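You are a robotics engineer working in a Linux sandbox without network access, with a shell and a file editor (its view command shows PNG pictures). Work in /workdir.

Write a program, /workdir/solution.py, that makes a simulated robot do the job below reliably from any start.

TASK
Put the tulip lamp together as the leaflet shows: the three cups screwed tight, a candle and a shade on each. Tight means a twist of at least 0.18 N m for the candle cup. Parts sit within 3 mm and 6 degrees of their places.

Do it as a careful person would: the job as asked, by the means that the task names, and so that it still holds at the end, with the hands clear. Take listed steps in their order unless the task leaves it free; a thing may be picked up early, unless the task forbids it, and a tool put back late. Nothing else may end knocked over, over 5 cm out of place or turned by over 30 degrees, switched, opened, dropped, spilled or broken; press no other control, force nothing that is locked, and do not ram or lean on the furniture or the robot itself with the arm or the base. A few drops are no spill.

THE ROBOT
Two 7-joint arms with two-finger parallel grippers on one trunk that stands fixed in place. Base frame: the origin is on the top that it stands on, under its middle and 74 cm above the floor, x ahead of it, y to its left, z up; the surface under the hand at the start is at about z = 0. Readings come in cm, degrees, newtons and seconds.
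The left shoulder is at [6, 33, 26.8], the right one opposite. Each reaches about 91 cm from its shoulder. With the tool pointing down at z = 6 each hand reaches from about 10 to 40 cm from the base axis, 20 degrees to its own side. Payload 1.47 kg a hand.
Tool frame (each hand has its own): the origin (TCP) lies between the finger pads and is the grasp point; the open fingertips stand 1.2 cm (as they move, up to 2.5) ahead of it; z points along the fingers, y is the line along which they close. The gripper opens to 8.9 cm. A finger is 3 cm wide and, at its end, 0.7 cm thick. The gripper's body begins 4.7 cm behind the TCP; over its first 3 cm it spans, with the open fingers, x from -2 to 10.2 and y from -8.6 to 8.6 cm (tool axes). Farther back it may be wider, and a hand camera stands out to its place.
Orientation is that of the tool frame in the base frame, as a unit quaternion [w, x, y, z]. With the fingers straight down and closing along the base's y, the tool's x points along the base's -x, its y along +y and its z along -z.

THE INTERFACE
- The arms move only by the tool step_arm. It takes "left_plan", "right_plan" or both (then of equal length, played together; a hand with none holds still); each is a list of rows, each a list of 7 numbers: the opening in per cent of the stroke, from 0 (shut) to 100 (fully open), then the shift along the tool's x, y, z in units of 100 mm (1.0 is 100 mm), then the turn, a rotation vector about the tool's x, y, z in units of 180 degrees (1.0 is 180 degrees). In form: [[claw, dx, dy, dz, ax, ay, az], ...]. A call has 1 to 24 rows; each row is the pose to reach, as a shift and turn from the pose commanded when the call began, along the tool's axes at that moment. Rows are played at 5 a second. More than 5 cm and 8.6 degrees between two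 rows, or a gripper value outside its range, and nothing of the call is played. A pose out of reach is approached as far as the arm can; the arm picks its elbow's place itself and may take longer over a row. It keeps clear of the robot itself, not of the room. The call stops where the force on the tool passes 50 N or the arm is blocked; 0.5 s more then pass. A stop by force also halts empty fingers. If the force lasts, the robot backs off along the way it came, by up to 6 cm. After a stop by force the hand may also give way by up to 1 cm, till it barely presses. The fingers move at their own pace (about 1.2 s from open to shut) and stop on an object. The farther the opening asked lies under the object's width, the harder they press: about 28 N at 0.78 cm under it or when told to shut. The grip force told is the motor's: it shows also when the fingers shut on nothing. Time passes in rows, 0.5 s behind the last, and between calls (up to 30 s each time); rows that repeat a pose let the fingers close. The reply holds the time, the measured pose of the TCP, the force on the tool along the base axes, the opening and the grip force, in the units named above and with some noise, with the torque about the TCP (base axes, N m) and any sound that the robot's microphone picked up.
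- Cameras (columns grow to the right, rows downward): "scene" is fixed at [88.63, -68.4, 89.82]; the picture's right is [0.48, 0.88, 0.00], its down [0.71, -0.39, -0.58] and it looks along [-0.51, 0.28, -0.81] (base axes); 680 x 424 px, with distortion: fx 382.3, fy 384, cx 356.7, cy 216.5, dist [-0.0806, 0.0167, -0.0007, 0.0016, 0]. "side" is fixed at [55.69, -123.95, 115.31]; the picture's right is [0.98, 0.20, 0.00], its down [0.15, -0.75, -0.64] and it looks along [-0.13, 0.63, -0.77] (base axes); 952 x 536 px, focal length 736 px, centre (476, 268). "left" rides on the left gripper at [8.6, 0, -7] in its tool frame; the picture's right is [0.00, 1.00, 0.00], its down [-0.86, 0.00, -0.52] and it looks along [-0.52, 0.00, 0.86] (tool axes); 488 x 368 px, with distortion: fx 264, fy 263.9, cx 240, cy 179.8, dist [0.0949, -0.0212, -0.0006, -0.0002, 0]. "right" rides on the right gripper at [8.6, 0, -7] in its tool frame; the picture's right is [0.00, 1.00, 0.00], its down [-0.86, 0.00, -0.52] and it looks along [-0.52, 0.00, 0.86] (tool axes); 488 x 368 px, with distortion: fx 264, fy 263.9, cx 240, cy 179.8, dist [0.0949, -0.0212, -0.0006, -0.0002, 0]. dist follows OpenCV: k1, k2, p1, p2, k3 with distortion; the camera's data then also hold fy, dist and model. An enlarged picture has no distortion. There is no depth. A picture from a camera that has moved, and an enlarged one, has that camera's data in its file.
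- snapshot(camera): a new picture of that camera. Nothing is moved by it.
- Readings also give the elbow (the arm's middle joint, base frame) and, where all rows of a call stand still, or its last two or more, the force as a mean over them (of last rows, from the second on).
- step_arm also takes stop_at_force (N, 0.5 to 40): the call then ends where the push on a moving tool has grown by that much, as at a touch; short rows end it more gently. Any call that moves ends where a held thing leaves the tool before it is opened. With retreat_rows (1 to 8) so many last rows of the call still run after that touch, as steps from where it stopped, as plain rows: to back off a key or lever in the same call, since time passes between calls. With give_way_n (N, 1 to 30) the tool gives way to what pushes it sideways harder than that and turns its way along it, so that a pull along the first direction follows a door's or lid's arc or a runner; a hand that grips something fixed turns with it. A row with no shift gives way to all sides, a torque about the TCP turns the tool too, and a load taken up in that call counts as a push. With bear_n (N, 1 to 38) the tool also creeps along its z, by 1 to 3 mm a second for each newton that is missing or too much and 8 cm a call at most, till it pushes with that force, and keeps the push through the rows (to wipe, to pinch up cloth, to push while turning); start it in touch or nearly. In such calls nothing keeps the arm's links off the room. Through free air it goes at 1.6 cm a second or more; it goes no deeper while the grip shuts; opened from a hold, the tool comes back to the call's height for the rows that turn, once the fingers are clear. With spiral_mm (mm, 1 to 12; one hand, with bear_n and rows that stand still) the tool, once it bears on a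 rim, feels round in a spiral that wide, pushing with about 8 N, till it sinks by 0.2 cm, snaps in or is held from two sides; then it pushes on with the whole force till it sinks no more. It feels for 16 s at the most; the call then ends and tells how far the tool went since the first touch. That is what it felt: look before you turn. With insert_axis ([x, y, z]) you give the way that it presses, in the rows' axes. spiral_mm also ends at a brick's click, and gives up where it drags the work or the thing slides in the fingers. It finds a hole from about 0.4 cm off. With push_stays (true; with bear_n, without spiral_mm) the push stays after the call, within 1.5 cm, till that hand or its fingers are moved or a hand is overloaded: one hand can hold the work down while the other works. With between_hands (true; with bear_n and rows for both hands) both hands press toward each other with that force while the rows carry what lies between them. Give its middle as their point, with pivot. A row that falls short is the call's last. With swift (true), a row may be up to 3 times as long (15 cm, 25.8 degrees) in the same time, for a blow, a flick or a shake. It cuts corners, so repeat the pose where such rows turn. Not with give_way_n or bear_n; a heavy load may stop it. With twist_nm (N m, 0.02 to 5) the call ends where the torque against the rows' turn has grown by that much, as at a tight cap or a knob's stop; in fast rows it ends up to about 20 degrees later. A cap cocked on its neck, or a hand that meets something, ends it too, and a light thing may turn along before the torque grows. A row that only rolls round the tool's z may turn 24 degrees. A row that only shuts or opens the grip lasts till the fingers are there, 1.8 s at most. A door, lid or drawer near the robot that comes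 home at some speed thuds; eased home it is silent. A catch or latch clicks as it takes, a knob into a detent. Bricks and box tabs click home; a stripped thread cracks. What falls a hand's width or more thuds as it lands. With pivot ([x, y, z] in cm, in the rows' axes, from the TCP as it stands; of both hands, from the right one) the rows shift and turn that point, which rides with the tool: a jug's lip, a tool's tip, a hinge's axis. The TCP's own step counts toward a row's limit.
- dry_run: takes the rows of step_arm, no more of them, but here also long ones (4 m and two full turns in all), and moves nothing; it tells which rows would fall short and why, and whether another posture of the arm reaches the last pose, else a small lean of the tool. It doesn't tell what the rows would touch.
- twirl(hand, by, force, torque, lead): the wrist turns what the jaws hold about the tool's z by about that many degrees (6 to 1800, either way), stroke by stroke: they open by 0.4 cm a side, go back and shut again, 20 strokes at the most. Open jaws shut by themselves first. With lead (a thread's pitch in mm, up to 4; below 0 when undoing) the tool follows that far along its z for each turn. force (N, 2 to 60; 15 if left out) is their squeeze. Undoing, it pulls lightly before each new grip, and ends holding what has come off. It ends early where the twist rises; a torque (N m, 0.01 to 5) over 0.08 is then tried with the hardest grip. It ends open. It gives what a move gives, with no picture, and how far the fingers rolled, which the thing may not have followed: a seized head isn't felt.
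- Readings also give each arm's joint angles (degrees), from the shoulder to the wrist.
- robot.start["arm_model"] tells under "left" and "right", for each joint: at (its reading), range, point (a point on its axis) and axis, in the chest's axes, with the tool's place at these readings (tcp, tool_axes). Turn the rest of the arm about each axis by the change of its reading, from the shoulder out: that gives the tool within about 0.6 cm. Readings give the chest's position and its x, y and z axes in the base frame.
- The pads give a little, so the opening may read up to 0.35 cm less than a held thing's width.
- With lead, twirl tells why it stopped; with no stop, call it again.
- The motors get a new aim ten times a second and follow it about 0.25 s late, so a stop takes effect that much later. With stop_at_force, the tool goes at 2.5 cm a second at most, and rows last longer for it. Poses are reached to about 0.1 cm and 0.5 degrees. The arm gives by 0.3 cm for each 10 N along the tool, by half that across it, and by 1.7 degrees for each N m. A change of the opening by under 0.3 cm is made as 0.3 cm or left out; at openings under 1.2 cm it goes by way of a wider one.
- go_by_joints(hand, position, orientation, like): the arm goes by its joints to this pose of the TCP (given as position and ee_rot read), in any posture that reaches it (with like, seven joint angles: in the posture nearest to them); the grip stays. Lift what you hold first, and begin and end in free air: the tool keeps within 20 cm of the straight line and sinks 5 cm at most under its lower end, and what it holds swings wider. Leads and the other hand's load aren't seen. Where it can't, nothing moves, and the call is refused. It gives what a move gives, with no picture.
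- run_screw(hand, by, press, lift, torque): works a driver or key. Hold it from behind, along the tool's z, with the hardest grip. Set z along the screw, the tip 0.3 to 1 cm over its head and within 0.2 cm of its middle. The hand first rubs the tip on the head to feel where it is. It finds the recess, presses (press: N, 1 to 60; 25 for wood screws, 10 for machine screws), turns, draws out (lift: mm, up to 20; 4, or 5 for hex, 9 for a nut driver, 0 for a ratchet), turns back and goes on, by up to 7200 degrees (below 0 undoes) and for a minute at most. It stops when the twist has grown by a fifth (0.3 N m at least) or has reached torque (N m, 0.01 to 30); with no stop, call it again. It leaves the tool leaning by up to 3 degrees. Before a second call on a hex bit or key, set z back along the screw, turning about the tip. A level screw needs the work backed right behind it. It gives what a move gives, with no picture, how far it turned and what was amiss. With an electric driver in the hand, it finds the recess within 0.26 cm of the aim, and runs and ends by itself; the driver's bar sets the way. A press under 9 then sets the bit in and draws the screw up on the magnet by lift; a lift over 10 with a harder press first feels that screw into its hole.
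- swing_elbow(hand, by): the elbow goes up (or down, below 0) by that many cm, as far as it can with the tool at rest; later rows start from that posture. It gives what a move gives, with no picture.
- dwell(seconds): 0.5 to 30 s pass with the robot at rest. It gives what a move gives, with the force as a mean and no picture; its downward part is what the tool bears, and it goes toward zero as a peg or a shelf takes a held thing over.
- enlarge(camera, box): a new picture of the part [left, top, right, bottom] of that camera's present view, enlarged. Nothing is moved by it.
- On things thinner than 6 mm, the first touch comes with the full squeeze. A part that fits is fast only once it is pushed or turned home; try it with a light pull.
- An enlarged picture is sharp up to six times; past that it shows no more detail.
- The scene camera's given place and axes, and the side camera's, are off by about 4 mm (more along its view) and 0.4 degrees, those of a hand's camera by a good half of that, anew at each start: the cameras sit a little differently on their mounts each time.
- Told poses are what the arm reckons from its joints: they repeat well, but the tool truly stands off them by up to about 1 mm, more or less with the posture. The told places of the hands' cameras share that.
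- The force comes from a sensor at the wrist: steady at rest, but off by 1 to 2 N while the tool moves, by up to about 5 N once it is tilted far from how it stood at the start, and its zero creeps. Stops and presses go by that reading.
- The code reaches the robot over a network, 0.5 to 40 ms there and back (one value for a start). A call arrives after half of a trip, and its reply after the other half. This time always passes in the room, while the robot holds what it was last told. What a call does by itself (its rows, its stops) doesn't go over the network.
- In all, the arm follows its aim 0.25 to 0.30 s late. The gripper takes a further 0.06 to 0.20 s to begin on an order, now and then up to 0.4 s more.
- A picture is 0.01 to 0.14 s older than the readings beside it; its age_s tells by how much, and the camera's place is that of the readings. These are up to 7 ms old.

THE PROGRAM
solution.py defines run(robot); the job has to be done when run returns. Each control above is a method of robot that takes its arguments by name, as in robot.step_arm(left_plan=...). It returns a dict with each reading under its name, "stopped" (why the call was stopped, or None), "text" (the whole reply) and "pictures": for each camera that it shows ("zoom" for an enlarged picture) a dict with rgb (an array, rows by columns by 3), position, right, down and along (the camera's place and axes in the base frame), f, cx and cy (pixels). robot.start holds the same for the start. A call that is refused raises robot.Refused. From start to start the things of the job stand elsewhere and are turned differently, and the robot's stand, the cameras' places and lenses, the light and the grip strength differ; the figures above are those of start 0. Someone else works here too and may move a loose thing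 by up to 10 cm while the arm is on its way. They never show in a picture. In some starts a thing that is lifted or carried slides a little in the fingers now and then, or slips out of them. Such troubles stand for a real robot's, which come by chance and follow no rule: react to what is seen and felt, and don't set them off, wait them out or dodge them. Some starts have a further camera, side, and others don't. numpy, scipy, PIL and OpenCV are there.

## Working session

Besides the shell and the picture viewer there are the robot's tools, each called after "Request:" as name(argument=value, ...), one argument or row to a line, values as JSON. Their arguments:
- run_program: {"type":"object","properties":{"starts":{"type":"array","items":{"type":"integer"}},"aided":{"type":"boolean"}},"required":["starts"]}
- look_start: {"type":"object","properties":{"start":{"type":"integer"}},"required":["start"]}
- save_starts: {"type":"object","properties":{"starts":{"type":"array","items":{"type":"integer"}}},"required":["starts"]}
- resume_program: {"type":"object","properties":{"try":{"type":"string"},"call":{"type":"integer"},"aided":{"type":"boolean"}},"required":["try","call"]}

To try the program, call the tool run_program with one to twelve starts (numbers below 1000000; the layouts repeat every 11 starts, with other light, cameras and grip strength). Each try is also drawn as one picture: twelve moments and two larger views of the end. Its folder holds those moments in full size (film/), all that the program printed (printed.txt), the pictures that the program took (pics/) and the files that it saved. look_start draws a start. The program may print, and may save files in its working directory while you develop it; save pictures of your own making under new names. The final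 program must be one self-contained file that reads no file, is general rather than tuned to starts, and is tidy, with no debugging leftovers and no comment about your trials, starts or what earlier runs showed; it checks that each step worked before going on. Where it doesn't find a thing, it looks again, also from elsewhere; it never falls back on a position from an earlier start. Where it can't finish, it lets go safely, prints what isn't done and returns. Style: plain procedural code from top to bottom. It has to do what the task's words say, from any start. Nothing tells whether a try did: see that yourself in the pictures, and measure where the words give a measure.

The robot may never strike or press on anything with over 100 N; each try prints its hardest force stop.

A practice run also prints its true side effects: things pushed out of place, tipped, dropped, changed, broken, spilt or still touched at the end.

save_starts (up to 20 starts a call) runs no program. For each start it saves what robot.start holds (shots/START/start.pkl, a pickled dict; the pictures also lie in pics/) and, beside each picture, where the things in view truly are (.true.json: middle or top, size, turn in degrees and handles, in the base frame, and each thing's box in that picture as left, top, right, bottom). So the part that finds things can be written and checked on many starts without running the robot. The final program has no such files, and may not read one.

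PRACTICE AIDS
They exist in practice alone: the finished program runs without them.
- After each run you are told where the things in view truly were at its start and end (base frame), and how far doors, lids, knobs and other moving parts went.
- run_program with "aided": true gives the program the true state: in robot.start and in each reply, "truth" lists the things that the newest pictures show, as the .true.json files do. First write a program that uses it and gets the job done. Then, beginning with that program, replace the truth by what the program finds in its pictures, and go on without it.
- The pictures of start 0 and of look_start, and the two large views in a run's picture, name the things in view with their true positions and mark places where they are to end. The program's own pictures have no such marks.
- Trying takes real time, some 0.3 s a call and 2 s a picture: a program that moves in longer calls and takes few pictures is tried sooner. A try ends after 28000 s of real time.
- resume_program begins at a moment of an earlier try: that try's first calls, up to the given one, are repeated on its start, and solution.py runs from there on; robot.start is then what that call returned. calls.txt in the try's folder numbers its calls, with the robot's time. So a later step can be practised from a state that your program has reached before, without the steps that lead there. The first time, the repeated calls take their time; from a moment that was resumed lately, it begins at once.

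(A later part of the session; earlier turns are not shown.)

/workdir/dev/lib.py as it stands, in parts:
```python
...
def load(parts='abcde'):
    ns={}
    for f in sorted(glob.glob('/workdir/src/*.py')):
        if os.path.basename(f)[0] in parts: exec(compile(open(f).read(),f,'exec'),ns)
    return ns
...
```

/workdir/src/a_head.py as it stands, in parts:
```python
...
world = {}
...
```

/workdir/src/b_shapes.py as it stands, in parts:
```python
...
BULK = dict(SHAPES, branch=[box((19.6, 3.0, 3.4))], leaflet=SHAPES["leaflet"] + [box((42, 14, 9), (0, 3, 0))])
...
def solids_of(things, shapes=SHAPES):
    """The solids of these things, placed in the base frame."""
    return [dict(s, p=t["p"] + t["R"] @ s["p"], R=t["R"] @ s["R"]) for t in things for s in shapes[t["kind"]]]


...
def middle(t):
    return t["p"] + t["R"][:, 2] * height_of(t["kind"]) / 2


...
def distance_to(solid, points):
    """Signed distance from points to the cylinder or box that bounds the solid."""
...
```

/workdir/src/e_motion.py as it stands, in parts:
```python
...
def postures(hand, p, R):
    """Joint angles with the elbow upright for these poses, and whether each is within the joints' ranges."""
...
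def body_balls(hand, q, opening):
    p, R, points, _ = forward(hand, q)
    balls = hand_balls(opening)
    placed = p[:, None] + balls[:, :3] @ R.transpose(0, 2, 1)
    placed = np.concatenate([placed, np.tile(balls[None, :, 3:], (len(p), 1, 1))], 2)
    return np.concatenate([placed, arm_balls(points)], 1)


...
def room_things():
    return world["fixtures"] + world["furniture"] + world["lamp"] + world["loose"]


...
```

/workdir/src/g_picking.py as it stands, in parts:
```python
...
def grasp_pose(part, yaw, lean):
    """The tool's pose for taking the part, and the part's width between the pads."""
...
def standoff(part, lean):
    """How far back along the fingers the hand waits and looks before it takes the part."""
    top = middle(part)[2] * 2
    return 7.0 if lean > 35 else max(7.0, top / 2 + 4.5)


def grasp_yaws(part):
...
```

```bash
cd /workdir && sed -n 110,150p runs/020_start32/calls.txt | cut -c1-120; ls runs/020_start32/film runs/020_start32/pics | tail -30; cat runs/020_start32/printed.txt | tail -5; cat runs/020_start32/truth.json 2>/dev/null | head -c 600
```

```text
110 111.2 s enlarge
111 111.4 s enlarge
112 112.3 s step_arm
113 115.2 s step_arm
114 115.3 s enlarge
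115 117.2 s step_arm
116 118.8 s step_arm
117 120.1 s go_by_joints
118 121.4 s go_by_joints
119 122.5 s dwell
120 122.5 s enlarge
121 122.8 s enlarge
122 124.1 s step_arm
123 129.5 s step_arm
124 132.8 s step_arm
125 134.0 s step_arm
126 135.8 s step_arm
127 136.8 s dwell
128 136.9 s enlarge
129 137.0 s enlarge
130 137.8 s step_arm
131 139.1 s go_by_joints
132 140.4 s go_by_joints
133 141.4 s dwell
134 141.4 s enlarge
135 141.7 s enlarge
136 142.6 s step_arm
137 145.6 s step_arm
138 145.6 s enlarge
139 147.1 s step_arm
140 148.8 s step_arm
141 150.6 s step_arm
142 152.9 s go_by_joints
143 153.9 s dwell
144 154.0 s enlarge
145 154.0 s enlarge
146 154.0 s enlarge
147 154.1 s enlarge
148 155.7 s go_by_joints
149 156.7 s dwell
150 156.8 s enlarge
179_zoom.json
179_zoom.png
180_zoom.json
180_zoom.png
181_zoom.json
181_zoom.png
184_zoom.json
184_zoom.png
185_zoom.json
185_zoom.png
186_zoom.json
186_zoom.png
187_zoom.json
187_zoom.png
190_zoom.json
190_zoom.png
191_zoom.json
191_zoom.png
192_zoom.json
192_zoom.png
193_zoom.json
193_zoom.png
197_zoom.json
197_zoom.png
198_zoom.json
198_zoom.png
199_zoom.json
199_zoom.png
200_zoom.json
200_zoom.png
Not done: branch on post 0, dish on post 0, dish on post -1, dish on post 1, cup on post 0, cup on post -1, cup on post 1, candle on post 0, candle on post -1, candle on post 1, shade on post -1, shade on post 1, shade on post 0
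```

View /workdir/runs/020_start32/film.png

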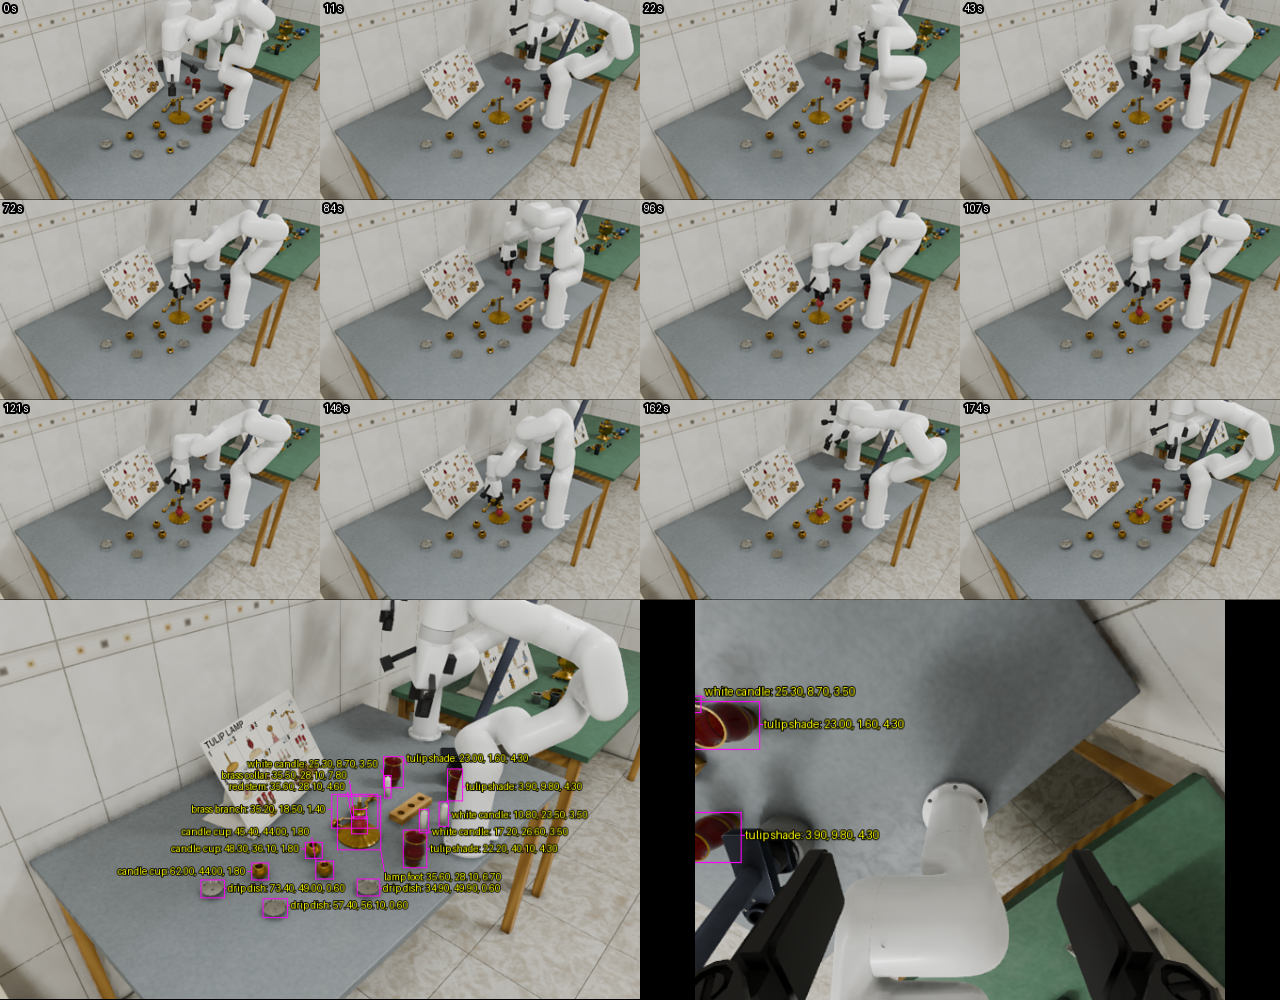

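```bash
cd /workdir && cat > dev/st.py <<'E'
from lib import *
import lib
def load_state(path):
    keep, steps = pickle.load(open(path,'rb'))
    world.update(keep); return steps
def why(part,yaw,lean):
    hand=world['hand']
    p,R,width=grasp_pose(part,yaw,lean); back=standoff(part,lean)
    q,ok=postures(hand,np.array([p-s*back*R[:,2] for s in (0,.5,1)]),np.array([R]*3))
    balls=body_balls(hand,q,width+1.1)
    best=(99,)
    for t in room_things():
        if t is part: continue
        for s in solids_of([t],BULK):
            d=distance_to(s,balls[:,:-2,:3])-balls[:,:-2,3]
            if d.min()<best[0]: best=(round(d.min(),2),t['kind'],np.unravel_index(d.argmin(),d.shape))
    print(round(yaw),lean,ok,q[0].round(),best,(balls[:,12:,2]-balls[:,12:,3]).min().round(2))
E
cat > /tmp/a.py <<'E'
from st import *
steps=load_state('/workdir/runs/020_start29/state11.pkl')
for t in room_things(): print(t['kind'],middle(t).round(1),t['R'][:,2].round(2))
c=[t for t in world['loose'] if t['kind']=='candle'][0]
for yaw in grasp_yaws(c):
    for lean in (-35,-30,-16,0,16,32,60): why(c,yaw,lean)
print(world['model']['right']['range'])
E
cd dev && cp /tmp/a.py t_a.py && python t_a.py
```

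```text
trunk [ 0.   0.  37.5] [0. 0. 1.]
column [ 6. 33. 16.] [0. 0. 1.]
column [  6. -33.  16.] [0. 0. 1.]
leaflet [53.4 -0.7 13.1] [0. 0. 1.]
foot [ 35.5 -28.    6.7] [0. 0. 1.]
stem [ 35.5 -28.    4.6] [0. 0. 1.]
collar [ 35.5 -28.    7.8] [0. 0. 1.]
branch [ 35.5 -28.   10.1] [0. 0. 1.]
dish [ 35.5 -28.   12.4] [0. 0. 1.]
dish [ 41.7 -33.8  10. ] [0. 0. 1.]
dish [ 29.3 -22.2  10. ] [0. 0. 1.]
cup [ 35.5 -28.   14. ] [0. 0. 1.]
cup [ 41.7 -33.8  11.6] [0. 0. 1.]
cup [ 29.3 -22.2  11.6] [0. 0. 1.]
candle [ 35.5 -28.   17.5] [0. 0. 1.]
candle [ 41.7 -33.8  15.1] [0. 0. 1.]
shade [ 53.9 -63.8   4.2] [0. 0. 1.]
shade [ 58.3 -32.4   4.2] [0. 0. 1.]
shade [ 31.  -41.2   4.2] [0. 0. 1.]
block [ 46.7 -44.6   1.1] [0. 0. 1.]
candle [ 15.8 -24.1   1. ] [-0.84 -0.54  0.  ]
-147 -35 [False False False] [163. -75.   0. 205. -23.  87. -40.] (np.float64(-11.7), 'column', (np.int64(1), np.int64(31))) -10.01
-147 -30 [False False False] [ 96. -59.   0. 203. -41.  41. -83.] (np.float64(-12.2), 'column', (np.int64(1), np.int64(32))) -11.9
-147 -16 [False False False] [  50.  -89.    0.  202.   -5.   59. -160.] (np.float64(-7.92), 'column', (np.int64(2), np.int64(32))) -11.45
-147 0 [False False False] [  42.  -96.    0.  201.    0.   75. -170.] (np.float64(-5.92), 'column', (np.int64(1), np.int64(30))) 3.55
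-147 16 [False False False] [  40.  -36.    0.  184.    3.   48. -175.] (np.float64(-1.92), 'column', (np.int64(0), np.int64(31))) 3.78
-147 32 [False False False] [  38.  -12.    0.  169.    3.   55. -177.] (np.float64(0.97), 'dish', (np.int64(1), np.int64(23))) 3.61
-147 60 [False False False] [  37.   20.    0.  145.    3.   75. -179.] (np.float64(-2.78), 'dish', (np.int64(2), np.int64(15))) 1.4
33 -35 [ True  True  True] [ 38.  -8.   0. 166.   4.  57.   2.] (np.float64(0.43), 'cup', (np.int64(1), np.int64(21))) 1.59
33 -30 [ True  True  True] [ 38. -15.   0. 171.   3.  54.   3.] (np.float64(0.16), 'dish', (np.int64(1), np.int64(24))) 2.63
33 -16 [False False  True] [ 40. -36.   0. 184.   3.  48.   5.] (np.float64(-1.92), 'column', (np.int64(0), np.int64(31))) 3.78
33 0 [False False False] [ 42. -97.   0. 201.   0.  76.  10.] (np.float64(-5.93), 'column', (np.int64(1), np.int64(30))) 3.55
33 16 [False False False] [ 50. -90.   0. 202.  -5.  59.  20.] (np.float64(-7.9), 'column', (np.int64(2), np.int64(32))) -11.44
33 32 [False False False] [111. -43.   0. 202. -51.  40. 124.] (np.float64(-10.93), 'column', (np.int64(1), np.int64(32))) -11.48
33 60 [False False False] [-172.   -7.    0.  192.  -26.   55. -177.] (np.float64(-8.02), 'column', (np.int64(1), np.int64(21))) 1.4
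[[-175.0, 175.0], [-116.0, 118.0], [-175.0, 175.0], [-3.0, 181.0], [-175.0, 175.0], [-95.0, 178.0], [-175.0, 175.0]]
```

```bash
cd /workdir && grep -n -B6 -A12 "refused" runs/020_start37/log.txt | cut -c1-220 | head -70; cat dev/ed.py
```

```text
145-  771.4    [113] track foot 0.77 [ 0.01 -0.03  0.  ] 42.8
146-  771.4    [114] seat shade 0.9 [ 0.01 -0.    0.15] 0.0
147-  771.4  the shade is on post -1
148-  771.4  taking the shade at [  3.4 -10.    4.2] lean -8
149-  777.6    [115] confirm shade 0.95 1.0 [-0.02  0.    0.  ]
150-  782.3    [116] confirm shade 0.91 0.65 [-0.01 -0.03  0.  ]
151:  791.5  the arm refused a move: it found no way there; nothing moved
152-  796.0    [117] held shade 0.93 0.93 [0.57 0.01 5.48] (array([0.57, 0.01, 5.47]), array([ 0.1,  0.5, -0. ])) (array([0.58, 0.  , 5.41]), array([0.2, 0.1, 0. ]))
153-  800.7  taking the shade at [  6.  -13.    4.2] lean 0
154-  806.6    [118] confirm shade 0.94 1.0 [-0.    0.02  0.  ]
155-  811.3    [119] confirm shade 0.83 0.86 [ 0.11 -0.01  0.  ]
156:  815.0  the arm refused a move: it found no way there; nothing moved
157:  815.0  the arm refused a move: it found no way there; nothing moved
158:  815.0  the arm refused a move: it found no way there; nothing moved
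159-  822.7    [120] held shade 0.86 0.86 [-0.04  0.01  6.4 ] (array([0.03, 0.03, 6.32]), array([-0. , -0.2,  0. ])) (array([0.06, 0.04, 6.27]), array([-0. , -0.4,  0. ]))
160-  822.7    [121] lamp foot 0.84 [-0.04 -0.01  0.  ] 42.9
161-  831.9    [122] lower  True short 0.12 [0.3 0.  1.8] [34.57 27.16 12.27]
162-  835.7    [123] track foot 0.8 [-0.  0.  0.] 43.0
163-  835.7    [124] seat shade 0.92 [ 0.04 -0.    0.14] 0.2
164-  835.7  the shade is on post 1
165-  835.7  taking the shade at [-4.5 20.8  4.3] lean -16
166-  843.9    [125] confirm shade 0.93 1.0 [0.02 0.04 0.  ]
167-  848.6    [126] confirm shade 0.79 0.49 [ 0. -0.  0.]
168-  860.4    [127] held shade 0.73 0.86 [ 1.11 -0.02  5.32] (array([ 1.07, -0.01,  5.33]), array([ 0. , -0.8, -0. ])) (array([ 1.02, -0.01,  5.4 ]), array([ 0.1, -1.8, -0. ]))
169-  868.6  taking the shade at [12.9 -6.4  4.2] lean 0
170-  871.7    [128] confirm shade 0.93 1.0 [-0.03  0.    0.  ]
def sub(f, a, b, new):
    f='/workdir/src/'+f; s=open(f).read(); i=s.index(a); j=s.index(b,i) if b else len(s); open(f,'w').write(s[:i]+new+s[j:])
def rep(f, a, new, n=1):
    f='/workdir/src/'+f; s=open(f).read(); assert s.count(a)>=1 and (n is None or s.count(a)==n), (s.count(a), a); open(f,'w').write(s.replace(a,new))
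```

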